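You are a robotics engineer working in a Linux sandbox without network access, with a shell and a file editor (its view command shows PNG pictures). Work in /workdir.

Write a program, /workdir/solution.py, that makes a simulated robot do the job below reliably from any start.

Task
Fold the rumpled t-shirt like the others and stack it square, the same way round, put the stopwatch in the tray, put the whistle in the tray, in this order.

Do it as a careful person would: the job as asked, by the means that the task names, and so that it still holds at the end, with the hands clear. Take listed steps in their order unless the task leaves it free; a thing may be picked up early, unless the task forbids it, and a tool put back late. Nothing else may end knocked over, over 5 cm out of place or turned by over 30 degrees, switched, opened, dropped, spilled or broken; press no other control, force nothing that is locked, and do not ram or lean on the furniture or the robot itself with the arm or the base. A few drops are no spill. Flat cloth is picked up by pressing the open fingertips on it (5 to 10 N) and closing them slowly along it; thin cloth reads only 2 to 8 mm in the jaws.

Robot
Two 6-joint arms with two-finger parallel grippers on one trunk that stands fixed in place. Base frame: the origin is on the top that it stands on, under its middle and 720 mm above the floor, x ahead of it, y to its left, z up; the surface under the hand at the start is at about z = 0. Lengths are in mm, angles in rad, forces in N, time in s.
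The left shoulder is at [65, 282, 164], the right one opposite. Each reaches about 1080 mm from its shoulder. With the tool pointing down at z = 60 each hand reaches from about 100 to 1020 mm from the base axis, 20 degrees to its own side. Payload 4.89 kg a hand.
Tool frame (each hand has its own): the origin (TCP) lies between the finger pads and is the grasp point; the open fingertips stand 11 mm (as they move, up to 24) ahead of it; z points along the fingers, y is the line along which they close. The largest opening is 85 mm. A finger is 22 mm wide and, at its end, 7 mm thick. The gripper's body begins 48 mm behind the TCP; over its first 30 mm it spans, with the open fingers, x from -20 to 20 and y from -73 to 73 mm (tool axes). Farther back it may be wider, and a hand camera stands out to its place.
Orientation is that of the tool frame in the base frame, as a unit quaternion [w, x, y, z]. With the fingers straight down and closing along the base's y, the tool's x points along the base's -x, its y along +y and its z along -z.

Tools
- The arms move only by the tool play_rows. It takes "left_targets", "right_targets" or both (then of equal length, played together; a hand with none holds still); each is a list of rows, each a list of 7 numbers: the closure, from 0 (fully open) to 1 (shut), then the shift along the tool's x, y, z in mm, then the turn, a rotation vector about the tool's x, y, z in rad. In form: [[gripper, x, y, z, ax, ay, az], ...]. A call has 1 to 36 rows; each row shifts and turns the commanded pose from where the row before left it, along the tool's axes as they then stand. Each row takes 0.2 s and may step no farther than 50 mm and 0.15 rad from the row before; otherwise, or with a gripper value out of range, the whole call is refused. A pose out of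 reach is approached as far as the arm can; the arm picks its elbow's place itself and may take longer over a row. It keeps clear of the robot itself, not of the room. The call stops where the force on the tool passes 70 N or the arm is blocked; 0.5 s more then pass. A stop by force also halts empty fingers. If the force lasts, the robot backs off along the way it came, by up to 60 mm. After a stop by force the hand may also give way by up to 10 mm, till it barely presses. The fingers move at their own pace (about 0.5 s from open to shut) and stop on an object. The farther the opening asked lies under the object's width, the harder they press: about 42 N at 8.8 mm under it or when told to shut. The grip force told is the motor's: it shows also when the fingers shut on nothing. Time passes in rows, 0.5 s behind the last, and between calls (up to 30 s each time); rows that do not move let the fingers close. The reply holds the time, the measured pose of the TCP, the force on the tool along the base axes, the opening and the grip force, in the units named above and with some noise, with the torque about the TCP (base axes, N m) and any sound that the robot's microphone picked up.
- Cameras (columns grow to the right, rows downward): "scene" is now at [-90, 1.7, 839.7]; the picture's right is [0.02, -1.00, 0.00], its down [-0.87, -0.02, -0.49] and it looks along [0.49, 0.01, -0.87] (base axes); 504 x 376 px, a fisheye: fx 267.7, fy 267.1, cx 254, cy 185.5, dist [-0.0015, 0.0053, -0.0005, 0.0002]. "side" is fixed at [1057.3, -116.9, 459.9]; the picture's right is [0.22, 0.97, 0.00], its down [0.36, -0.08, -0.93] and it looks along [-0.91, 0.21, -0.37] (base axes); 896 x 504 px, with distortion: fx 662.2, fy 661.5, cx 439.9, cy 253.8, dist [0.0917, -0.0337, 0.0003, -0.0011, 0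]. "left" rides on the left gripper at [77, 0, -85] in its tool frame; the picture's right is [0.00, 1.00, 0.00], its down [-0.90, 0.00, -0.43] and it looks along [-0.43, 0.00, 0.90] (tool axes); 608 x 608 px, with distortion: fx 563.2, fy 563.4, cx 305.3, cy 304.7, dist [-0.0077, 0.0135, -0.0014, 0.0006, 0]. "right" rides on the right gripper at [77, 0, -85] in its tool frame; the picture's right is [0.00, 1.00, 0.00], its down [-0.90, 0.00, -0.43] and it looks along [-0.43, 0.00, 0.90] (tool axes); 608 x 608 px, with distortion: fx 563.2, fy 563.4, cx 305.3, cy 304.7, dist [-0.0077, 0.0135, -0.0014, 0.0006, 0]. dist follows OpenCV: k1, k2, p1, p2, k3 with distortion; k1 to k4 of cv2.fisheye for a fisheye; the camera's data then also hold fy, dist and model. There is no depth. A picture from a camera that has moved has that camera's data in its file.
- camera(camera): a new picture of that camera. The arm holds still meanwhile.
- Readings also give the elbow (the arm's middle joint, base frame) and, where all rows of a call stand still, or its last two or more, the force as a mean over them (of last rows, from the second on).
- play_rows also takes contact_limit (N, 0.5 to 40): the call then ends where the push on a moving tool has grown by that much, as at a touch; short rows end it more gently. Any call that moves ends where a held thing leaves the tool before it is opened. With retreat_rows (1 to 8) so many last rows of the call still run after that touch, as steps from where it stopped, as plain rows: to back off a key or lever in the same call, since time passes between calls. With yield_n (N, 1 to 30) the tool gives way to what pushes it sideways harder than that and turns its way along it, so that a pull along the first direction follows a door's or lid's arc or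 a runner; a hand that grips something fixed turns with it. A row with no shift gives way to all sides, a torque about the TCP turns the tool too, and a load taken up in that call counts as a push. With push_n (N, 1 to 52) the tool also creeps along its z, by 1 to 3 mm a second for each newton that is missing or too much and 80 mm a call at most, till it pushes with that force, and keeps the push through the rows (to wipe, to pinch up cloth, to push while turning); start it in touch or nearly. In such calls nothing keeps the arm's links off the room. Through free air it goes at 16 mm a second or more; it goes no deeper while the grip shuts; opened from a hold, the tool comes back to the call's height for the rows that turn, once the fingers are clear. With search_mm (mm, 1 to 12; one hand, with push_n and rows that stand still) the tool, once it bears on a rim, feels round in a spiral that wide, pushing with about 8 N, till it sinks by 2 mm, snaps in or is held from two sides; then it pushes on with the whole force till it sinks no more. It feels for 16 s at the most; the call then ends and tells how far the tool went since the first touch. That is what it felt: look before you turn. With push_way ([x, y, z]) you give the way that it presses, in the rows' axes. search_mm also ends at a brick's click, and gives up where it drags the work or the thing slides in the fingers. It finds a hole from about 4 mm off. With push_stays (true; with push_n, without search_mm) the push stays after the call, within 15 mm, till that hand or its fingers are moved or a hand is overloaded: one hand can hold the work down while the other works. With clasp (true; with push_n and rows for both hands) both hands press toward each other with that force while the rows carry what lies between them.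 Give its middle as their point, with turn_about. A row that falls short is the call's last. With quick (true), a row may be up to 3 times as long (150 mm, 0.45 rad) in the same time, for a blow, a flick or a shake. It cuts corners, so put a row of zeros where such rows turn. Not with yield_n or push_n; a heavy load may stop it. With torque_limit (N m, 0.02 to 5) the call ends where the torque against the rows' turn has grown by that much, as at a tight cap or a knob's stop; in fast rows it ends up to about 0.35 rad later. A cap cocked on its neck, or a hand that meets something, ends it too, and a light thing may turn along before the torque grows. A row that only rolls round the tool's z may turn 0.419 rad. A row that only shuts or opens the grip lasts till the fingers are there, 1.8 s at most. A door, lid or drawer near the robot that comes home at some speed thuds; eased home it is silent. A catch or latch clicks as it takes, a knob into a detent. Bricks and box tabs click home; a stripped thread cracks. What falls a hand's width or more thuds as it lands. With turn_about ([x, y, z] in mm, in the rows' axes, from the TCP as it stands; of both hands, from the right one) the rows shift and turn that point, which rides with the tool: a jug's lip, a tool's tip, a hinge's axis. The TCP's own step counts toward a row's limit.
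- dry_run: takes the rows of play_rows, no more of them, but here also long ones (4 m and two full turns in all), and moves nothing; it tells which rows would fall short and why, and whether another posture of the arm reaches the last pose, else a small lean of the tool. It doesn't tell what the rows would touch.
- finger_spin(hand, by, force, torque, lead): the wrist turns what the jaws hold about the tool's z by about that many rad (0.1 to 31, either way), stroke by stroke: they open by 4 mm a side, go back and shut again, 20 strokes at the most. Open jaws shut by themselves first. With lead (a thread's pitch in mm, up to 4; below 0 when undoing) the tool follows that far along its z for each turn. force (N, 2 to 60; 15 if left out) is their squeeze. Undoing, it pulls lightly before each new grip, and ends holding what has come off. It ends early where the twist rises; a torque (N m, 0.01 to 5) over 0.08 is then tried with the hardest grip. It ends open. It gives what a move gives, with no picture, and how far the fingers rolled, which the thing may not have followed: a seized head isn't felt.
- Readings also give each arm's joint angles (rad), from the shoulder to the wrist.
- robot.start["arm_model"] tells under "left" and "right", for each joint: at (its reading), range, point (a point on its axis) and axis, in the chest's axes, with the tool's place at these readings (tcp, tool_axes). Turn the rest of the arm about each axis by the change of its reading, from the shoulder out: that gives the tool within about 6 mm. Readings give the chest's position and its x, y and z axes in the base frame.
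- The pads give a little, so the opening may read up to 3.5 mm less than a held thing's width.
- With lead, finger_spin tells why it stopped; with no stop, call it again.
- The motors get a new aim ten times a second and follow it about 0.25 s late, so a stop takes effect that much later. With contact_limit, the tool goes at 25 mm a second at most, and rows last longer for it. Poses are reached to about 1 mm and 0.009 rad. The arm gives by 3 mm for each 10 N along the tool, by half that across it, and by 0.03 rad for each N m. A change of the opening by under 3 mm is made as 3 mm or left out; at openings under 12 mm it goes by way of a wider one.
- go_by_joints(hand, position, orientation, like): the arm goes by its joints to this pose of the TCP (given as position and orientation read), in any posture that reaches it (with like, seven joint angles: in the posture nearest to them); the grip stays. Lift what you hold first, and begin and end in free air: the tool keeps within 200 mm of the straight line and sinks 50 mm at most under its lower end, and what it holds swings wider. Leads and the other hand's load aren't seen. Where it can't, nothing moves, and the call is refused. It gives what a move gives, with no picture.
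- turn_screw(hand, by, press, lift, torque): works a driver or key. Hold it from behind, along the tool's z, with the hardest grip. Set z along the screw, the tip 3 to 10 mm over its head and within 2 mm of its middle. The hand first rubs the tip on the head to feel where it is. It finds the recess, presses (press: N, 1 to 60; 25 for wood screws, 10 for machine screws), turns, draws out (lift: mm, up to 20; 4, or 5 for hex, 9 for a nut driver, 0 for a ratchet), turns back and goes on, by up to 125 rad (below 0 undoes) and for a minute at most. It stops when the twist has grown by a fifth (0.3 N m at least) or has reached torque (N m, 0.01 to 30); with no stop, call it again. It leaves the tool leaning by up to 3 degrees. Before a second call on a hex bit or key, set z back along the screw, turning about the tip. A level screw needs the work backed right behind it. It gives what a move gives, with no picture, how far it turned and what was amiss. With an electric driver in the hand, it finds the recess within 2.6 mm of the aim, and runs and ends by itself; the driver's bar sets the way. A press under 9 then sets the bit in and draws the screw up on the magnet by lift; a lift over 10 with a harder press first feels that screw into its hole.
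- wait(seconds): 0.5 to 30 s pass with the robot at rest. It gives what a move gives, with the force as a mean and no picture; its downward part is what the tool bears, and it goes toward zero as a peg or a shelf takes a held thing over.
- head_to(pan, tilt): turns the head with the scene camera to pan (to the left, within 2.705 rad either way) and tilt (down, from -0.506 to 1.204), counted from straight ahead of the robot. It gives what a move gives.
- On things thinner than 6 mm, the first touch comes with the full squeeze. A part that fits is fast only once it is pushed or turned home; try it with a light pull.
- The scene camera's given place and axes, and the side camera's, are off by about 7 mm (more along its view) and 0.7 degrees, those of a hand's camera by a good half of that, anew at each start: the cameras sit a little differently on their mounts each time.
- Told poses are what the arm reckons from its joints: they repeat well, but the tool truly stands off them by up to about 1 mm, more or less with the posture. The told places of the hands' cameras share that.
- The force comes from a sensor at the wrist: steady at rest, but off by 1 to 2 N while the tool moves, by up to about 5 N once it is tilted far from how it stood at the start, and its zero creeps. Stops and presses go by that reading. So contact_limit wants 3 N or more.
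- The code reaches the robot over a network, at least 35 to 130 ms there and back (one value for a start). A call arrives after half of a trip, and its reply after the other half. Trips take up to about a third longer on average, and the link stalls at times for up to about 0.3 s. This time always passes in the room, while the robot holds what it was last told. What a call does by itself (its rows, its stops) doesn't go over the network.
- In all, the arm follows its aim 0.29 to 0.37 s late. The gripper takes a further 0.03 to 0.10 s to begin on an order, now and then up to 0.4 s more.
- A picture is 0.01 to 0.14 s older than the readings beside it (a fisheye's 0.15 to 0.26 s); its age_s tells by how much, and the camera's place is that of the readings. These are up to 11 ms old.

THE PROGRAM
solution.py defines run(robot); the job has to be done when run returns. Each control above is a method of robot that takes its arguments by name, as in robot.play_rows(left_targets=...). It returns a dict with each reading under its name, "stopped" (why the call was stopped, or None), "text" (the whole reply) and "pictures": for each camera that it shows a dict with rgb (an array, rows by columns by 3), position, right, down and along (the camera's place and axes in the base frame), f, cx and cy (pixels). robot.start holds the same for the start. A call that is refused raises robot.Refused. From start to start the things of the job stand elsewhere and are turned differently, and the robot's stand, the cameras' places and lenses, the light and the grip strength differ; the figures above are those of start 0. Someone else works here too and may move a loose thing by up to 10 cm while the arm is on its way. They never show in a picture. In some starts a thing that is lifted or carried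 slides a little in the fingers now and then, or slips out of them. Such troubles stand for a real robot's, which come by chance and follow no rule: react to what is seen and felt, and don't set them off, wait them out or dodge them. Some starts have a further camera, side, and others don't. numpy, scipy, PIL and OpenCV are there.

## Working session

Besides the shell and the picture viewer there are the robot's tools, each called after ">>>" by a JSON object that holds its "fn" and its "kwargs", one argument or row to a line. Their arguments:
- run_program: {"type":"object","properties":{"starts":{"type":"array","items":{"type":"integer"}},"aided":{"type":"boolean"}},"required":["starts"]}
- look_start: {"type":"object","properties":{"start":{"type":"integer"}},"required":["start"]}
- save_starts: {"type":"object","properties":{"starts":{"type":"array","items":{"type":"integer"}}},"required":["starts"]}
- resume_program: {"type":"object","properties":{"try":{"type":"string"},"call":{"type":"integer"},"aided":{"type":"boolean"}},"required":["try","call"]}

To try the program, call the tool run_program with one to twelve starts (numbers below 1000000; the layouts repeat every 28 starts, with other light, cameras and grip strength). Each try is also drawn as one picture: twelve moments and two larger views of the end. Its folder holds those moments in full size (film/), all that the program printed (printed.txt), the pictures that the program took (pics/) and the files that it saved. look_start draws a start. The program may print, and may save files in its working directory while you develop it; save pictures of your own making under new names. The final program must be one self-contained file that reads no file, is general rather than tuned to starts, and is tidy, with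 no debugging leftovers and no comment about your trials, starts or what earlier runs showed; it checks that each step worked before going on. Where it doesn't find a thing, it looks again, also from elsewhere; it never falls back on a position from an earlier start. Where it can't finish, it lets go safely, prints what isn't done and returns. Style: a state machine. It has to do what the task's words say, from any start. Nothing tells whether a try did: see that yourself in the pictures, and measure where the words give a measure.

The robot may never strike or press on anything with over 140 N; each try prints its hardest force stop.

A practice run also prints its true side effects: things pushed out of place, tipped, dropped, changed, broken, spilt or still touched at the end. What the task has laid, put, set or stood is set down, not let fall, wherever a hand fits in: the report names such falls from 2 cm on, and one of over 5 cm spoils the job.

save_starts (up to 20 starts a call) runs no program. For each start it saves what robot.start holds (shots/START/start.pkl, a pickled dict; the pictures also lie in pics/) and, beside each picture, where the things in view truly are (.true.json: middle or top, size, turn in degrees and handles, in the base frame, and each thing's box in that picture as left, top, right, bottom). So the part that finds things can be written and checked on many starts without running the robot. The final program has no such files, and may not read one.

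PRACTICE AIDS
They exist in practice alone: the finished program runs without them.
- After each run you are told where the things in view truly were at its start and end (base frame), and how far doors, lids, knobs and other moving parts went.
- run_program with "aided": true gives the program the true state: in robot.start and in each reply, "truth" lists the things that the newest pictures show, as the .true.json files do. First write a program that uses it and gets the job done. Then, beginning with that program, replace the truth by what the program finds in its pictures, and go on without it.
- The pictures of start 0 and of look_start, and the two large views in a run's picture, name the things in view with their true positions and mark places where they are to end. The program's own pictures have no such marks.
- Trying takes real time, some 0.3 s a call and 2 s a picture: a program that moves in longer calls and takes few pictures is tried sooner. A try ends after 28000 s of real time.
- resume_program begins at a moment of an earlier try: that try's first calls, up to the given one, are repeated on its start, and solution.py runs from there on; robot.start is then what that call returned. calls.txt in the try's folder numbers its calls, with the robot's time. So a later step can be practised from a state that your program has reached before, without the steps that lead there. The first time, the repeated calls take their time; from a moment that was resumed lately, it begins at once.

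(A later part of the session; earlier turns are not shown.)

View /workdir/v/a.png

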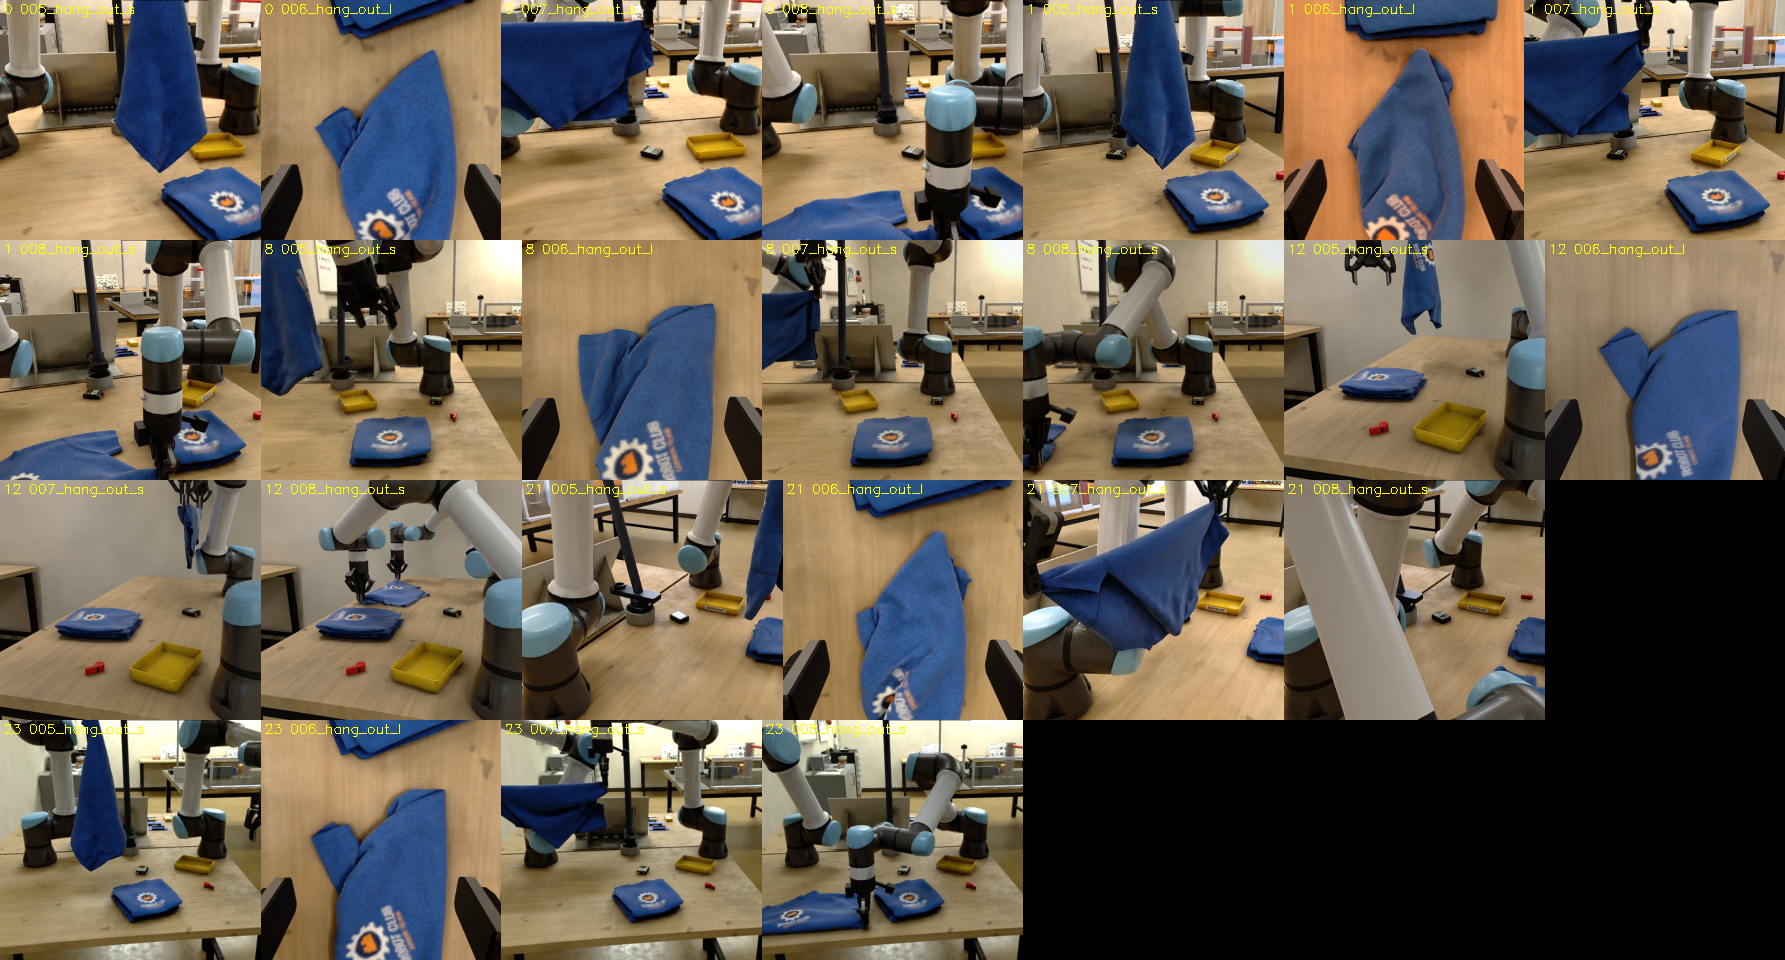

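```bash
cd /workdir && wc -l src/*.py dev/*.py && cat src/p0_head.py src/p1_kin.py
```

```text
    59 src/p0_head.py
   206 src/p1_kin.py
   165 src/p2_arms.py
   219 src/p3_vision.py
   105 src/p4_shirt.py
   382 src/p5_job.py
   165 dev/base.py
    11 dev/build.py
    22 dev/e1.py
    60 dev/e2.py
    22 dev/e3.py
    25 dev/e4.py
    17 dev/e5.py
    28 dev/e6.py
    27 dev/e7.py
    18 dev/e8.py
    31 dev/e9.py
    48 dev/ex.py
    61 dev/fake.py
    64 dev/kin.py
    19 dev/last.py
   258 dev/lib.py
    10 dev/mont.py
     8 dev/off.py
    19 dev/show.py
  1136 dev/sol.py
    34 dev/t.py
    24 dev/v.py
  3243 total
"""Folds the rumpled t-shirt onto its pile, then puts the stopwatch and the whistle in the tray.

Lengths are in mm and headings in degrees, in the base frame. A pose is (position, rotation matrix).
"""
import itertools
import math
import pickle  #DEV
import time  #DEV
from collections import namedtuple

import cv2
import numpy as np
from scipy.spatial import cKDTree
from scipy.spatial.transform import Rotation


class Setback(Exception):
    """A step didn't go as planned."""


def note(*a):  #DEV
    with open("log.txt", "a") as f:  #DEV
        print(*[np.round(x, 2).tolist() if isinstance(x, (np.ndarray, float, np.floating)) else x for x in a], file=f)  #DEV
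#DEV
#DEV
def unit(angle):
    return np.array([math.cos(math.radians(angle)), math.sin(math.radians(angle))])


def heading(vector):
    return math.degrees(math.atan2(vector[1], vector[0]))


def wrap(angle, period=360):
    return (angle + period / 2) % period - period / 2


def norm(vectors):
    return np.linalg.norm(vectors, axis=-1)


def dot(a, b):
    return (a * b).sum(-1)


def at_height(points, z):
    points = np.asarray(points, float)[..., :2]
    return np.concatenate([points, np.full(points.shape[:-1] + (1,), float(z))], -1)


def rectangle(centre, angle, length, width):
    """Corners and edge middles of a rectangle whose length lies along the heading `angle`."""
    steps = np.array([(1, 1), (0, 1), (-1, 1), (-1, 0), (-1, -1), (0, -1), (1, -1), (1, 0)])
    return np.asarray(centre) + steps @ np.array([unit(angle) * length / 2, unit(angle + 90) * width / 2])


def turn_between(a, b):
    return Rotation.from_matrix(a.T @ b).as_rotvec()


# ---------------------------------------------------------------- the arms' geometry

HANDS = ("left", "right")
OTHER = {"left": "right", "right": "left"}
MIRROR = {"left": np.array([1.0, -1.0, 1.0]), "right": np.ones(3)}
UP = np.array([0.0, 0.0, 1.0])
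SHOULDER = np.array([60.0, -420.0, 164.0])
UPPER_ARM, FOREARM, SIDE_STEP, WRIST, TOOL = 425.0, 392.0, 134.0, 100.0, 242.0
JOINT_RANGE = np.array([[-2.96, 2.96], [-1.65, 1.95], [0.03, 2.86], [-1.15, 4.76], [0.25, 2.9], [-3.05, 3.05]])
LINKS = np.array([[9, 0], [0, 1], [1, 2], [2, 3], [3, 4], [4, 5], [5, 6], [6, 7], [8, 8]])
LINK_RADII = np.array([70.0, 65, 55, 62, 45, 48, 48, 48, 25])
MAST = np.array([[[0.0, 0, 0], [-90, 0, 840]], [[0, 0, 40], [70, 0, 90]]])
CAMERA_PLACE = np.array([77.0, 0.0, -85.0])
CAMERA_AXES = np.array([[0, 1, 0], [-0.9026, 0, -0.4305], [-0.4305, 0, 0.9026]])
WIDE = 85.0


def swing_axes(swing):
    zero = np.zeros_like(swing)
    return np.stack([np.cos(swing), np.sin(swing), zero], -1), np.stack([-np.sin(swing), np.cos(swing), zero], -1)


def pose_of_joints(hand, joints):
    swing, lift, elbow, bend, side, roll = joints
    out, across = swing_axes(swing)
    pitch = bend - lift - elbow
    wrist = math.cos(pitch) * out + math.sin(pitch) * UP
    z = math.cos(side) * across + math.sin(side) * (math.sin(pitch) * out - math.cos(pitch) * UP)
    x = -math.cos(roll) * wrist - math.sin(roll) * np.cross(z, wrist)
    place = SHOULDER + SIDE_STEP * across + WRIST * wrist + TOOL * z
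    for length, angle in ((UPPER_ARM, lift), (FOREARM, lift + elbow)):
        place = place + length * (math.sin(angle) * out + math.cos(angle) * UP)
    x, z = x * MIRROR[hand], z * MIRROR[hand]
    return place * MIRROR[hand], np.stack([x, np.cross(z, x), z], 1)


def distances(first, second, samples=7):
    """Distances between the segments (..., n, 2, 3) and the segments (..., m, 2, 3), as (..., n, m)."""
    start = second[..., None, :, 0, :]
    along = second[..., None, :, 1, :] - start
    squared = dot(along, along) + 1e-6
    nearest = np.inf
    for t in np.linspace(0, 1, samples):
        offset = ((1 - t) * first[..., 0, :] + t * first[..., 1, :])[..., None, :] - start
        offset = offset - np.clip(dot(offset, along) / squared, 0, 1)[..., None] * along
        nearest = np.minimum(nearest, dot(offset, offset))
    return np.sqrt(nearest)


class Postures:
    """One arm at many tool poses: its joints, its links, and the mm that it has to spare at each."""

    def __init__(self, hand, places, frames):
        self.places, self.frames = np.reshape(places, (-1, 3)), np.reshape(frames, (-1, 3, 3))
        place, x, z = (v * MIRROR[hand] for v in (self.places, self.frames[..., 0], self.frames[..., 2]))
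        flange = place - TOOL * z
        offset = flange - SHOULDER
        radius = norm(offset[:, :2])
        swing = np.arctan2(offset[:, 1], offset[:, 0]) - np.arcsin(SIDE_STEP / np.maximum(radius, SIDE_STEP))
        out, across = swing_axes(swing)
        pitch = np.arctan2(dot(z, out), -z[:, 2])
        wrist = np.cos(pitch)[:, None] * out + np.sin(pitch)[:, None] * UP
        knuckle = flange - WRIST * wrist
        far, high = dot(knuckle - SHOULDER, out), knuckle[:, 2] - SHOULDER[2]
        cosine = np.clip((far**2 + high**2 - UPPER_ARM**2 - FOREARM**2) / (2 * UPPER_ARM * FOREARM), -1, 1)
        bend = np.arccos(cosine)
        lift = np.arctan2(far, high) - np.arctan2(FOREARM * np.sin(bend), UPPER_ARM + FOREARM * cosine)
        roll = np.arctan2(dot(np.cross(-wrist, x), z), -dot(wrist, x))
        side = np.arccos(np.clip(dot(z, across), -1, 1))
        self.joints = np.stack([swing, lift, bend, pitch + lift + bend, side, roll], -1)
        elbow = SHOULDER + UPPER_ARM * (np.sin(lift)[:, None] * out + np.cos(lift)[:, None] * UP)
        shoulder = np.broadcast_to(SHOULDER, place.shape)
        points = np.stack([shoulder, shoulder + 138 * across, elbow + 138 * across, elbow + 7 * across,
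                           knuckle - 127 * across, knuckle, flange, place - 60 * z, place + 77 * x - 95 * z,
                           shoulder * [1, 1, 0]], 1) * MIRROR[hand]
        self.links = points[:, LINKS]
        slack = np.minimum(self.joints - JOINT_RANGE[:, 0], JOINT_RANGE[:, 1] - self.joints).min(1)
        mast = distances(self.links, MAST) - LINK_RADII[:, None]
        own = distances(self.links[:, 5:], self.links[:, :3], 4) - LINK_RADII[5:, None] - LINK_RADII[:3]
        self.spare = np.min([400 * slack - 20, radius - 160, UPPER_ARM + FOREARM - 8 - np.hypot(far, high),
                             mast.min((1, 2)) - 40, own.min((1, 2)) - 45, points[:, 8, 2] - 35], 0)

    def gaps(self, other, mine=slice(None), theirs=slice(None)):
        """The mm to spare between the two arms, for each pair of their postures."""
        apart = distances(self.links[mine, None, 2:], other.links[None, theirs, 1:])
        return (apart - LINK_RADII[2:, None] - LINK_RADII[1:]).min((2, 3)) - 42

    def gaps_along(self, other):
        """The same for two arms that go through their postures together."""
        return (distances(self.links, other.links) - LINK_RADII[:, None] - LINK_RADII).min((1, 2)) - 42


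def finger_frames(ahead, lean, pitch, flipped):
    """Fingers down and closing along `ahead`; their tips pitch toward `ahead` and lean to its left."""
    ahead, lean, pitch = np.broadcast_arrays(ahead, lean, pitch)
    tilt = Rotation.from_euler("ZYX", np.stack([ahead, -pitch, lean], -1), degrees=True)
    return (tilt * Rotation.from_euler("ZY", [90 + 180 * flipped, 180], degrees=True)).as_matrix()


def tool_place(tips, frames, gap):
    """Where the TCP is when the fingertips stand around `tips`, with their lowest edge at its height."""
    reach = math.sqrt(57.15**2 - (gap / 2 - 6)**2) - 32.8
    raised = 9 * np.abs(frames[..., 2, 0]) + (gap / 2 + 7) * np.abs(frames[..., 2, 1])
    return tips + raised[..., None] * UP - reach * frames[..., 2]


# A station on a way: the fingertips of one or two hands, the heading that they close along,
# the pitch that they should have, and how much that pitch matters.
Station = namedtuple("Station", "tips ahead pitch weight", defaults=(0.0, 1.0))
Way = namedtuple("Way", "grips poses spare cost")
UPRIGHT = 300.0
LEANS, PITCHES = (grid.ravel() for grid in np.meshgrid([-39.0, -26, -13, 0, 13, 26, 39], np.arange(-45.0, 46, 15)))
TILT_CHANGE = ((LEANS[:, None] - LEANS)**2 + (PITCHES[:, None] - PITCHES)**2 / 2) / 900


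def crowding(spare):
    return np.maximum(0, 20 - spare) / 8 + np.maximum(0, 2 - spare)


def plan_way(stations, rolls, holding):
    """Picks hands, sides for their cameras and tilts so that the arms have room at all stations.

    `rolls` are the wrists' present angles; `holding` maps a fingertip point's index to a grip
    (hand, flipped) that is given already.
    """
    count = len(stations[0].tips)
    choices = [tuple(zip(hands, flips)) for hands in itertools.permutations(HANDS, count)
               for flips in itertools.product((0, 1), repeat=count)]
    choices = [choice for choice in choices if all(choice[i][:len(grip)] == grip for i, grip in holding.items())]
    tracks = {}
    for index, (hand, flipped) in {entry for choice in choices for entry in enumerate(choice)}:
        track = []
        for station in stations:
            frames = finger_frames(np.broadcast_to(station.ahead, count)[index], LEANS, PITCHES, flipped)
            postures = Postures(hand, tool_place(np.array(station.tips[index]), frames, 0), frames)
            cost = (LEANS / 30)**2 + station.weight * ((PITCHES - station.pitch) / 30)**2 + crowding(postures.spare)
            if rolls and not track:
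                cost = cost + 0.3 * np.abs(postures.joints[:, 5] - rolls[hand])
            kept = np.argsort(cost)[:24]
            track.append((postures, kept, cost[kept]))
        tracks[index, (hand, flipped)] = track
    return min((best_tilts(choice, [tracks[entry] for entry in enumerate(choice)]) for choice in choices),
               key=lambda way: way.cost)


def best_tilts(grips, tracks):
    """The cheapest run of tilts along the stations, by dynamic programming."""
    def change(track, k):
        (before, kept_before, _), (after, kept, _) = track[k - 1], track[k]
        jump = np.abs(before.joints[kept_before, None, 5] - after.joints[kept, 5]) > 2.6
        return TILT_CHANGE[np.ix_(kept_before, kept)] + 500 * jump

    paired = len(tracks) == 2
    totals, gaps = [], []
    for k, station in enumerate(zip(*tracks)):
        (first, kept, cost), (second, other_kept, other_cost) = station[0], station[-1]
        gaps.append(first.gaps(second, kept, other_kept) if paired else np.full((len(kept), 1), 200.0))
        total = cost[:, None] + crowding(gaps[-1]) + (other_cost if paired else 0)
        if totals:
            reached = (totals[-1][:, None] + change(tracks[0], k)[..., None]).min(0)
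            total = total + ((reached[..., None] + change(tracks[1], k)).min(1) if paired else reached)
        totals.append(total)
    poses, spare, onward = [], 200.0, 0
    for k in reversed(range(len(totals))):
        picks = np.unravel_index(np.argmin(totals[k] + onward), totals[k].shape)
        poses.insert(0, {})
        for (hand, _), track, pick in zip(grips, tracks, picks):
            postures, kept, _ = track[k]
            poses[0][hand] = postures.places[kept[pick]], postures.frames[kept[pick]]
            spare = min(spare, postures.spare[kept[pick]], gaps[k][picks])
        if k:
            onward = change(tracks[0], k)[:, picks[0], None] + (change(tracks[1], k)[:, picks[1]] if paired else 0)
    cost = totals[-1].min()
    return Way(grips, poses, spare if cost < 400 else -200.0, cost)


def in_hand_picture(x, y):
    """Whether these directions (over the distance along the view) are in a hand's picture, beside its open fingers."""
    return (np.abs(x) < 0.52) & (np.abs(y) < 0.52) & ((np.abs(x) < 0.33) | (y < 0.14))


def plan_view(hand, points, present, taken=()):
    """A pose from which the hand's camera sees all the points, near and from above, and its cost."""
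    centre = (points.min(0) + points.max(0)) / 2
    nearest = max(230.0, 1.7 * norm(points - centre).max())
    slants = [(0, 0)] + list(itertools.product(range(0, 360, 60), (12, 25, 40)))
    angles = np.array([(way, 180 - slant, roll) for way, slant in slants for roll in range(0, 360, 30)])
    ranges = np.repeat(nearest * np.array([1.0, 1.15, 1.35]), len(angles))
    angles = np.tile(angles, (3, 1))
    cameras = Rotation.from_euler("ZYZ", angles, degrees=True).as_matrix()
    eyes = centre - ranges[:, None] * cameras[..., 2]
    frames = cameras @ CAMERA_AXES
    postures = Postures(hand, eyes - frames @ CAMERA_PLACE, frames)
    local = (points - eyes[:, None]) @ cameras
    rays = np.stack(np.broadcast_arrays(eyes[:, None], points), 2)
    hidden = (distances(postures.links[:, :5], rays) < LINK_RADII[:5, None] + 10).any(1)
    missed = hidden | ~in_hand_picture(local[..., 0] / local[..., 2], local[..., 1] / local[..., 2])
    travel = np.abs(postures.joints - present.joints).max(1)
    cost = 25 * missed.mean(1) + ((180 - angles[:, 1]) / 16)**2 + 2 * ranges / nearest + 0.8 * travel
    cost += crowding(postures.spare - 10) + np.maximum(0, 125 - postures.places[:, 2])
    for eye in taken:
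        cost += 12 * (norm(eyes - eye) < 0.3 * nearest)
    best = np.argmin(cost)
    return (postures.places[best], Rotation.from_matrix(frames[best]).as_matrix()), cost[best]
```

```bash
cd /workdir && cat src/p2_arms.py src/p3_vision.py
```

```text
# ---------------------------------------------------------------- moving the arms

ROW_SHIFT, ROW_TURN, ROWS_A_CALL = 48.0, 0.145, 36
TRAVEL_HEIGHT = 135.0


def blend(start, end, share):
    """The aim (place, frame, gap) that lies this share of the way between two aims."""
    turn = Rotation.from_rotvec(turn_between(start[1], end[1]) * share).as_matrix()
    return start[0] + (end[0] - start[0]) * share, start[1] @ turn, start[2] + (end[2] - start[2]) * share


def rows_needed(start, end, speed=ROW_SHIFT):
    return max(norm(end[0] - start[0]) / speed, norm(turn_between(start[1], end[1])) / ROW_TURN)


class Arms:
    """Turns poses in the base frame into rows, and keeps the newest readings."""

    def __init__(self, robot):
        self.robot = robot
        self.reading = robot.start
        self.aim = {hand: (*self.pose(hand), min(WIDE, self.opening(hand))) for hand in HANDS}

    def pose(self, hand):
        w, x, y, z = self.reading[hand + "_orientation"]
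        return np.array(self.reading[hand + "_position"], float), Rotation.from_quat([x, y, z, w]).as_matrix()

    def posture(self, hand):
        return Postures(hand, *self.pose(hand))

    def opening(self, hand):
        return self.reading[hand + "_opening"]

    def force(self, hand):
        return np.array(self.reading[hand + "_contact_force"], float)

    def rolls(self):
        return {hand: self.posture(hand).joints[0, 5] for hand in HANDS}

    def play(self, steps, **options):
        """Plays one row for each step {hand: aim}. Tells whether a touch that was asked for ended them."""
        for first in range(0, len(steps), ROWS_A_CALL):
            rows = {hand: [] for hand in steps[0]}
            for step in steps[first:first + ROWS_A_CALL]:
                for hand, (place, frame, gap) in step.items():
                    here, axes, _ = self.aim[hand]
                    row = [np.clip(1 - gap / WIDE, 0, 1), *(place - here) @ axes, *turn_between(axes, frame)]
                    rows[hand].append([float(value) for value in row])
                    self.aim[hand] = place, frame, gap
            try:
                self.reading = self.robot.play_rows(**{hand + "_targets": rows[hand] for hand in rows}, **options)
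                trouble = self.reading["stopped"]
            except self.robot.Refused as refusal:
                trouble = f"refused: {refusal}"
            note("  rows", len(steps), "t", self.reading["time"], *[x for h in rows for x in ("|", h[0], np.round(self.pose(h)[0]), self.force(h), self.opening(h))], *[s for s in self.reading["text"].split("\n") if "short by" in s or "sound" in s])  #DEV
            if not trouble and max(norm(self.aim[hand][0] - self.pose(hand)[0]) for hand in rows) > 15:
                trouble = "an arm fell short"
            if trouble:
                note("  TROUBLE", trouble)  #DEV
                self.aim.update({hand: (*self.pose(hand), self.aim[hand][2]) for hand in rows})
                if "contact_limit" in options and "left the tool" not in trouble:
                    return True
                raise Setback(trouble)
        return False

    def trace(self, legs, speed=ROW_SHIFT, rounded=False):
        """Steps along the legs {hand: (place, frame[, gap])}; if `rounded`, at an even pace through their ends."""
        corners = [{hand: self.aim[hand] for hand in HANDS if any(hand in leg for leg in legs)}]
        times = [0.0]
        for leg in legs:
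            last = corners[-1]
            corners.append({hand: (*leg.get(hand, aim), aim[2])[:3] for hand, aim in last.items()})
            rows = max(1e-3, *(rows_needed(last[hand], corners[-1][hand], speed) for hand in last))
            times.append(times[-1] + (rows if rounded else math.ceil(rows)))
        steps = []
        for moment in np.linspace(0, times[-1], math.ceil(times[-1]) + 1)[1:]:
            k = min(np.searchsorted(times, moment - 1e-9), len(legs))
            share = (moment - times[k - 1]) / (times[k] - times[k - 1])
            steps.append({hand: blend(corners[k - 1][hand], corners[k][hand], share) for hand in corners[0]})
        return steps

    def move(self, *legs, speed=ROW_SHIFT, **options):
        return self.play(self.trace(legs, speed), **options)

    def carry(self, legs, speed=42.0, sway=5):
        """Moves hanging cloth: the pace changes over `sway` rows, one swing of it, so that it hangs still."""
        steps = self.trace(legs, speed, rounded=True)
        padded = [{hand: self.aim[hand] for hand in steps[0]}] * (sway - 1) + steps + steps[-1:] * (sway - 1)
        eased = [{} for _ in range(len(steps) + sway - 1)]
        for (k, step), hand in itertools.product(enumerate(eased), steps[0]):
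            places, frames, gaps = zip(*(near[hand] for near in padded[k:k + sway]))
            step[hand] = np.mean(places, 0), Rotation.from_matrix(np.array(frames)).mean().as_matrix(), gaps[-1]
        self.play(eased)

    def shifted(self, hands, shift=(0, 0, 0), gap=None):
        """A leg that shifts these hands from their aims, and sets their gap if one is given."""
        return {hand: (self.aim[hand][0] + shift, self.aim[hand][1], self.aim[hand][2] if gap is None else gap)
                for hand in hands}

    def route(self, stages):
        """Legs through the stages {hand: aim} by the joints, over the things on the table, and the mm to spare."""
        now, legs = dict(self.aim), []
        for stage in stages:
            arcs = {hand: arc(hand, now[hand], goal) for hand, goal in stage.items()}
            legs += [{**now, **dict(zip(arcs, aims))} for aims in zip(*arcs.values())]
            now.update(stage)
        left, right = (Postures(hand, [leg[hand][0] for leg in legs], [leg[hand][1] for leg in legs]) for hand in HANDS)
        spare = np.minimum(left.gaps_along(right), np.minimum(left.spare, right.spare) + 10)
        return legs, spare.min() - min(0, spare[0], spare[-1])

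    def travel(self, goals, alone=False):
        """Takes hands through free air to their goals {hand: aim}: together, or else one after the other.

        Unless they go `alone`, either arm may swing aside to let the other pass.
        """
        orders = [[goals]] + [[{hand: goals[hand]} for hand in order] for order in itertools.permutations(goals)]
        for hand in () if alone else HANDS:
            back, on = ({h: goals.get(h, self.aim[h])} for h in (hand, OTHER[hand]))
            orders.append([{hand: self.resting_aims(hand)[-1]}, on, back])
        routes = []
        for stages in orders:
            routes.append(self.route(stages))
            if routes[-1][1] > -3:
                break
        legs, spare = max(routes, key=lambda route: route[1])
        if len(routes) > 1: note("  routes", np.array([r[1] for r in routes]))  #DEV
        if spare < -25:
            raise Setback("no free way for the arms")
        self.play(self.trace(legs, rounded=True))

    def resting_aims(self, hand):
        """Aims for an idle hand, ever farther out to its side."""
        roll = np.clip(self.rolls()[hand], -2.2, 2.2)
        return [(*pose_of_joints(hand, (swing, -0.05, 1.85, 1.8, math.pi / 2, roll)), self.aim[hand][2])
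                for swing in (0.55, 0.3, 0.05, -0.2, -0.45, -0.7)]

    def out_of_the_way(self, hand, poses, points=None):
        """An aim for this hand that is clear of the other at its poses, and of that one's view of the points."""
        aims = [self.aim[hand]] + self.resting_aims(hand)
        idle = Postures(hand, [aim[0] for aim in aims], [aim[1] for aim in aims])
        spare = idle.gaps(Postures(OTHER[hand], [pose[0] for pose in poses], [pose[1] for pose in poses])).min(1)
        if points is not None:
            rays = np.stack(np.broadcast_arrays(poses[0][0] + poses[0][1] @ CAMERA_PLACE, points), 1)
            spare = np.minimum(spare, (distances(idle.links[:, 3:], rays) - LINK_RADII[3:, None]).min((1, 2)) - 40)
        return aims[np.argmax(np.minimum(spare, 25))]

    def send(self, hand, aim, later=(), points=None):
        """Takes one hand to an aim, with the other out of its way there and at its later poses."""
        self.travel({hand: aim, OTHER[hand]: self.out_of_the_way(OTHER[hand], [aim, *later], points)})


def arc(hand, start, end, count=16):
    """Aims from one aim to another with the joints turning evenly, lifted to the travel height on the way."""
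    first, last = (Postures(hand, aim[0], aim[1]).joints[0] for aim in (start, end))
    length = norm((end[0] - start[0])[:2])
    aims = []
    for share in np.linspace(0, 1, count + 1)[1:-1]:
        place, frame = pose_of_joints(hand, first + (last - first) * share)
        clear = min(TRAVEL_HEIGHT, start[0][2] + 2 * length * share, end[0][2] + 2 * length * (1 - share))
        place[2] = max(place[2], clear)
        aims.append((place, frame, end[2]))
    return aims + [end]


# ---------------------------------------------------------------- seeing

WOOD = np.array([160.0, 125.0, 85.0])


class Picture:
    """A picture with its camera model and the parts of the robot that may stand in its view."""

    def __init__(self, camera, data, arms):
        self.rgb = np.asarray(data["rgb"])
        self.eye = np.array(data["position"], float)
        self.axes = np.array([data["right"], data["down"], data["along"]], float)
        self.focal = np.array([data["f"], data.get("fy", data["f"])], float)
        self.middle = np.array([data["cx"], data["cy"]], float)
        self.fisheye = data.get("model") == "fisheye"
        self.dist = np.append(np.ravel(data.get("dist", [])), np.zeros(5))
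        self.gap = arms.opening(camera) if camera in HANDS else None
        parts = [([0 * UP, 20 * UP], 50.0), ([0 * UP, 330 * UP], 27.0)]
        for hand in HANDS:
            posture = arms.posture(hand)
            parts += list(zip(posture.links[0], LINK_RADII + 12))[:6 if hand == camera else 9]
            if hand != camera:
                parts.append(([posture.links[0, 7, 1], posture.places[0]], 70.0))
        self.parts, self.radii = (np.array(values) for values in zip(*parts))

    def project(self, points):
        """The pixels of the points, and whether they are in the picture."""
        local = (points - self.eye) @ self.axes.T
        x, y = (np.clip(local[..., i] / np.maximum(local[..., 2], 1e-3), -4, 4) for i in (0, 1))
        r2, k = x * x + y * y + 1e-12, self.dist
        if self.fisheye:
            t = np.arctan(np.sqrt(r2))
            scale = t * (1 + k[0] * t**2 + k[1] * t**4 + k[2] * t**6 + k[3] * t**8) / np.sqrt(r2)
            bent, inside = (x * scale, y * scale), t < 1.0
        else:
            scale = 1 + k[0] * r2 + k[1] * r2**2 + k[4] * r2**3
            bent = (x * scale + 2 * k[2] * x * y + k[3] * (r2 + 2 * x * x),
                    y * scale + 2 * k[3] * x * y + k[2] * (r2 + 2 * y * y))
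            inside = r2 < 0.8
        if self.gap is not None:
            inside &= in_hand_picture(x, y) if self.gap > WIDE - 5 else y < 0.08
        pixels = np.stack(bent, -1) * self.focal + self.middle
        inside &= ((pixels > 1) & (pixels < np.array(self.rgb.shape[1::-1]) - 2)).all(-1)
        return pixels.astype(np.float32), inside

    def unblocked(self, points):
        rays = np.stack(np.broadcast_arrays(self.eye, points.reshape(-1, 3)), 1)
        return (distances(self.parts, rays, 12) > self.radii[:, None]).all(0).reshape(points.shape[:-1])


def morph(mask, operation, size):
    kernel = cv2.getStructuringElement(cv2.MORPH_ELLIPSE, (int(size) | 1,) * 2)
    return cv2.morphologyEx(mask.astype(np.uint8), operation, kernel) > 0


class TopView:
    """Pictures laid onto a level plane; columns run along the base's x and rows along its y."""

    def __init__(self, low, high, step, z):
        self.low, self.step = np.array(low, float), step
        self.grid = at_height(np.stack(np.meshgrid(*(np.arange(a, b, step) for a, b in zip(low, high))), -1), z)
        self.rgb = np.zeros(self.grid.shape, np.float32)
        self.seen = np.zeros(self.grid.shape[:2], bool)
        self.eyes = []

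    def add(self, picture):
        """Fills what is still unseen from a picture, its colours balanced on the table's wood."""
        pixels, inside = picture.project(self.grid)
        free = picture.unblocked(self.grid[2::4, 2::4]).astype(np.float32)
        inside &= cv2.resize(free, inside.shape[::-1]) > 0.5
        rgb = cv2.remap(cv2.GaussianBlur(picture.rgb, (0, 0), 0.6), pixels, None, cv2.INTER_LINEAR).astype(np.float32)
        r, g, b = cv2.split(rgb)
        wood = inside & (r > g) & (g > 0.6 * r) & (b > 0.5 * g) & (b < 0.9 * g) & (r > 50)
        if wood.sum() > 200:
            gain = WOOD / np.median(rgb[wood], 0)
            rgb *= np.sqrt(gain * gain.mean())
        fresh = inside & ~self.seen
        self.rgb[fresh] = rgb[fresh]
        self.seen |= inside
        self.eyes.append(picture.eye)
        return self

    def world(self, cells):
        return self.low + np.asarray(cells, float) * self.step

    def cells(self, points):
        return np.round((np.asarray(points)[..., :2] - self.low) / self.step).astype(np.int32)

    def sample(self, mask, points):
        cells = np.clip(self.cells(points), 0, np.array(mask.shape[::-1]) - 1)
        return mask[cells[..., 1], cells[..., 0]]

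    def inside(self, polygon):
        return cv2.fillPoly(np.zeros(self.seen.shape, np.uint8), [self.cells(polygon)], 1) > 0

    def distance_to(self, mask):
        return cv2.distanceTransform((~mask).astype(np.uint8), cv2.DIST_L2, 3).astype(float) * self.step

    def blue(self):
        r, g, b = cv2.split(self.rgb)
        core = morph((b > 1.7 * r + 3) & (b > 1.3 * g), cv2.MORPH_OPEN, 3)
        near = self.distance_to(core)
        return self.seen & ((b > 0.92 * r) & (near < 15) | (b > 0.7 * r) & (self.distance_to(near > 40) > 36))

    def yellow(self):
        r, g, b = cv2.split(self.rgb)
        return (b < 0.36 * g) & (g > 0.55 * r) & (g < 1.1 * r) & (r > 45)

    def red(self):
        r, g, b = cv2.split(self.rgb)
        return (r > 2.1 * g) & (r > 2.1 * b) & (r - g > 30)

    def grey(self):
        r, _, b = cv2.split(self.rgb)
        return self.seen & (r - b < 42) & ((r < 1.65 * b + 8) | (r < 60)) & (self.distance_to(self.blue()) > 10)

    def blobs(self, mask, least, bridge=8):
        """The patches of a mask that cover at least so many square mm, the largest first."""
        joined = morph(mask, cv2.MORPH_CLOSE, bridge / self.step + 1).astype(np.uint8)
        contours, _ = cv2.findContours(joined, cv2.RETR_EXTERNAL, cv2.CHAIN_APPROX_NONE)
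        large = [contour for contour in contours if cv2.contourArea(contour) * self.step**2 >= least]
        return sorted((Blob(self, contour) for contour in large), key=lambda blob: -blob.area)


class Blob:
    """A patch in a top view, with the smallest rectangle around it."""

    def __init__(self, top, contour):
        self.top = top
        self.outline = top.world(contour[:, 0])
        self.mask = top.inside(self.outline)
        self.points = top.grid[self.mask][:, :2]
        self.area = len(self.points) * top.step**2
        centre, sides, angle = cv2.minAreaRect(self.outline.astype(np.float32))
        self.centre = np.array(centre)
        self.width, self.length = np.sort(sides) + top.step
        self.angle = angle if sides[0] > sides[1] else angle + 90
        self.fill = self.area / (self.width * self.length)

    def cut_off(self):
        """The points of the outline beyond which nothing was seen."""
        unseen = np.pad(~self.top.seen[1:-1, 1:-1], 1, constant_values=True)
        return self.outline[self.top.sample(morph(unseen, cv2.MORPH_DILATE, 5), self.outline)]

    def printed(self):
        r, _, b = cv2.split(self.top.rgb)
        return morph(self.mask, cv2.MORPH_ERODE, 5) & (r > 0.65 * b) & (r > 75)

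    def tip(self, near, outward, within=90):
        """A place to pinch just inside the corner that sticks out farthest that way, near a point."""
        apart = norm(self.points - near)
        points = self.points[apart < apart.min() + within]
        return points[norm(points - points[np.argmax(points @ outward)]) < 28].mean(0)

    def edge(self, start, outward, reach=200):
        """Where a line from a point inside leaves the patch."""
        line = start + np.arange(reach)[:, None] * outward
        inside = np.flatnonzero(self.top.sample(self.mask, line))
        return line[inside[-1]] if len(inside) else line[0]


def find_tray(top):
    return next((blob for blob in top.blobs(top.yellow(), 7000, 14)
                 if 100 < blob.length < 215 and 70 < blob.width < 165 and blob.fill > 0.6), None)


def find_whistle(top):
    red = top.red() & (top.distance_to(top.blue()) > 10)
    return next((blob for blob in top.blobs(red, 200) if 25 < blob.length < 80 and blob.width < 50), None)


def find_stopwatch(top):
    """A small black case with a paler display, on a bright ground."""
    solid = morph(morph(top.grey(), cv2.MORPH_CLOSE, 7 / top.step), cv2.MORPH_OPEN, 14 / top.step)
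    red = top.rgb[..., 0]
    fitting = []
    for blob in top.blobs(solid, 1300):
        if 42 < blob.length < 95 and 33 < blob.width < 72 and blob.fill > 0.65:
            case, display = np.percentile(red[blob.mask], (15, 90))
            ground = np.percentile(top.sample(red * ~solid, blob.centre + 1.6 * (blob.outline - blob.centre)), 35)
            if case < 0.68 * ground and display > 1.4 * case and ground > 95:
                fitting.append(blob)
    return min(fitting, default=None,
               key=lambda blob: abs(blob.length - 62) + abs(blob.width - 48) + len(blob.cut_off()) * top.step)


Logo = namedtuple("Logo", "centre angle")


def find_logo(blob):
    """The middle of the gear on a shirt's chest and the heading from it to the text below, or None."""
    top = blob.top
    r, _, b = cv2.split(top.rgb)
    printed = blob.printed()
    white = (printed & (r < 1.45 * b)).astype(np.float32)
    radii = norm(np.stack(np.meshgrid(*[np.arange(-(48 // top.step), 48 // top.step + 1) * top.step] * 2), -1))
    gear, beyond = (radii > 21) & (radii < 32), (radii > 39) & (radii < 48)
    likeness = cv2.filter2D(white, -1, gear / gear.sum() - beyond / beyond.sum())
    if likeness.max() < 0.45:
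        return None
    centre = top.grid[likeness > 0.9 * likeness.max()][:, :2].mean(0)
    offsets = top.grid[printed][:, :2] - centre
    text = offsets[(norm(offsets) > 44) & (norm(offsets) < 90)]
    if len(text) * top.step**2 < 250 or norm(text.mean(0)) < 25:
        return None
    return Logo(centre, heading(text.mean(0)))


def find_pile(top):
    """The pile of folded shirts, its angle set to the heading from the collars to the print on the chest."""
    for blob in top.blobs(top.blue(), 30000):
        chest = top.grid[blob.printed()][:, :2]
        if len(chest) * top.step**2 > 2200 and blob.fill > 0.72 and blob.length < 320:
            toward = heading(chest.mean(0) - blob.centre)
            blob.angle = toward + wrap(blob.angle - toward, 90)
            return blob
    return None
```

```bash
cd /workdir && cat src/p4_shirt.py
```

```text
# ---------------------------------------------------------------- the shirt's pattern

# Pattern points are (down from the collar's tips, to the left of the middle line).
HALF_PATTERN = [(20, 0), (15, 35), (0, 57), (54, 147), (134, 269), (221, 214), (212, 175), (465, 175), (465, 0)]
PATTERN = np.array(HALF_PATTERN + [(v, -u) for v, u in HALF_PATTERN[-2:0:-1]], np.float32)
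SHIRT_LENGTH, HALF_BODY, HALF_SPREAD = 465.0, 175.0, 269.0
GEAR = np.array([140.0, 0.0])
FOLD = 108.0


def resample(outline, spacing):
    """Evenly spaced points on a closed outline, and its outward normals there."""
    if cv2.contourArea(outline.astype(np.float32), True) < 0:
        outline = outline[::-1]
    closed = np.vstack([outline, outline[:1]])
    run = np.append(0, np.cumsum(norm(np.diff(closed, axis=0))))
    points = np.stack([np.interp(np.arange(0, run[-1], spacing), run, column) for column in closed.T], 1)
    along = np.roll(points, -1, 0) - np.roll(points, 1, 0)
    return points, along[:, ::-1] * [1, -1] / (norm(along)[:, None] + 1e-9)


RIM, RIM_NORMALS = resample(PATTERN, 4)
RIM_TREE = cKDTree(np.hstack([RIM, 20 * RIM_NORMALS]))


class Placement(namedtuple("Placement", "origin angle")):
    """Where the pattern lies: the middle between the collar's tips, and the heading to the hem."""

    @property
    def axes(self):
        return np.array([unit(self.angle), unit(self.angle + 90)])

    def world(self, points):
        return self.origin + np.asarray(points) @ self.axes

    def pattern(self, points):
        return (np.asarray(points) - self.origin) @ self.axes.T

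    @staticmethod
    def putting(point, place, angle):
        return Placement(place - Placement(0, angle).world(point), angle)


class Shirt:
    """The loose shirt as seen from above, with the pattern fitted to those parts of it that lie flat."""

    def __init__(self, blob):
        self.blob = blob
        self.logo = find_logo(blob)
        self.rim, self.normals = resample(blob.outline, 7)
        if self.logo:
            starts = [Placement.putting(GEAR, self.logo.centre, self.logo.angle)]
        else:
            starts = [Placement.putting(middle, blob.points.mean(0), angle) for angle in range(0, 360, 20)
                      for middle in ((230, 0), (180, 50), (180, -50), (260, 70), (260, -70))]
        spreads = (20, 15, 12, 10, 8, 8) if self.logo else (60, 45, 35, 25, 20, 15, 12, 10, 8, 8)
        self.placement = max((self.fitted(start, spreads) for start in starts), key=self.agreement)
        self.match = self.agreement(self.placement)

    def nearest(self, placement):
        local = placement.pattern(self.rim)
        return local, *RIM_TREE.query(np.hstack([local, 20 * self.normals @ placement.axes.T]))

    def fitted(self, placement, spreads, around=None):
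        """The placement drawn onto the outline; with `around`, mainly onto its part near that pattern point."""
        for spread in spreads:
            local, apart, index = self.nearest(placement)
            goals, normals, weights = RIM[index], RIM_NORMALS[index], np.exp(-0.5 * (apart / (spread + 5))**2)
            if self.logo:
                local = np.vstack([local, placement.pattern([self.logo.centre] * 2)])
                goals, normals = np.vstack([goals, GEAR, GEAR]), np.vstack([normals, np.eye(2)])
                weights = np.append(weights, [15, 15])
            pivot = GEAR if around is None else np.array(around)
            if around is not None:
                weights = weights * np.exp(-0.5 * (norm(goals - pivot) / 110)**2)
            arm = (local - pivot) / 100
            slopes = np.column_stack([normals, arm[:, 0] * normals[:, 1] - arm[:, 1] * normals[:, 0]])
            step = np.linalg.solve(slopes.T * weights @ slopes + np.eye(3), slopes.T * weights @ dot(local - goals, normals))
            placement = Placement.putting(pivot, placement.world(pivot + step[:2]), placement.angle + math.degrees(step[2] / 100))
        return placement

    def agreement(self, placement):
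        """The share of the pattern's outline that the shirt's follows, less what sticks out of it."""
        local, apart, _ = self.nearest(placement)
        outside = sum(cv2.pointPolygonTest(PATTERN, tuple(point), True) < -25 for point in local)
        return (np.exp(-0.5 * (apart / 14)**2).sum() - outside) * 7 / (4 * len(RIM))

    def near(self, point):
        return self.fitted(self.placement, (25, 18, 12, 8, 8), point)

    def place(self, point):
        return self.near(point).world(point)

    def flatness(self, point, radius=80):
        """The share of the pattern's outline around a point that the shirt's follows."""
        wanted = self.near(point).world(RIM[norm(RIM - point) < radius])
        return np.mean(cKDTree(self.rim).query(wanted)[0] < 11)

    def end_of_line(self, across, at_hem, inset=15):
        """A place to pinch, just inside the shoulder or the hem, so far to the left of the middle line."""
        local = self.near((440 if at_hem else 60, across))
        outward = local.axes[0] * (1 if at_hem else -1)
        return self.blob.edge(local.world((380 if at_hem else 120, across)), outward, 120) - inset * outward
```

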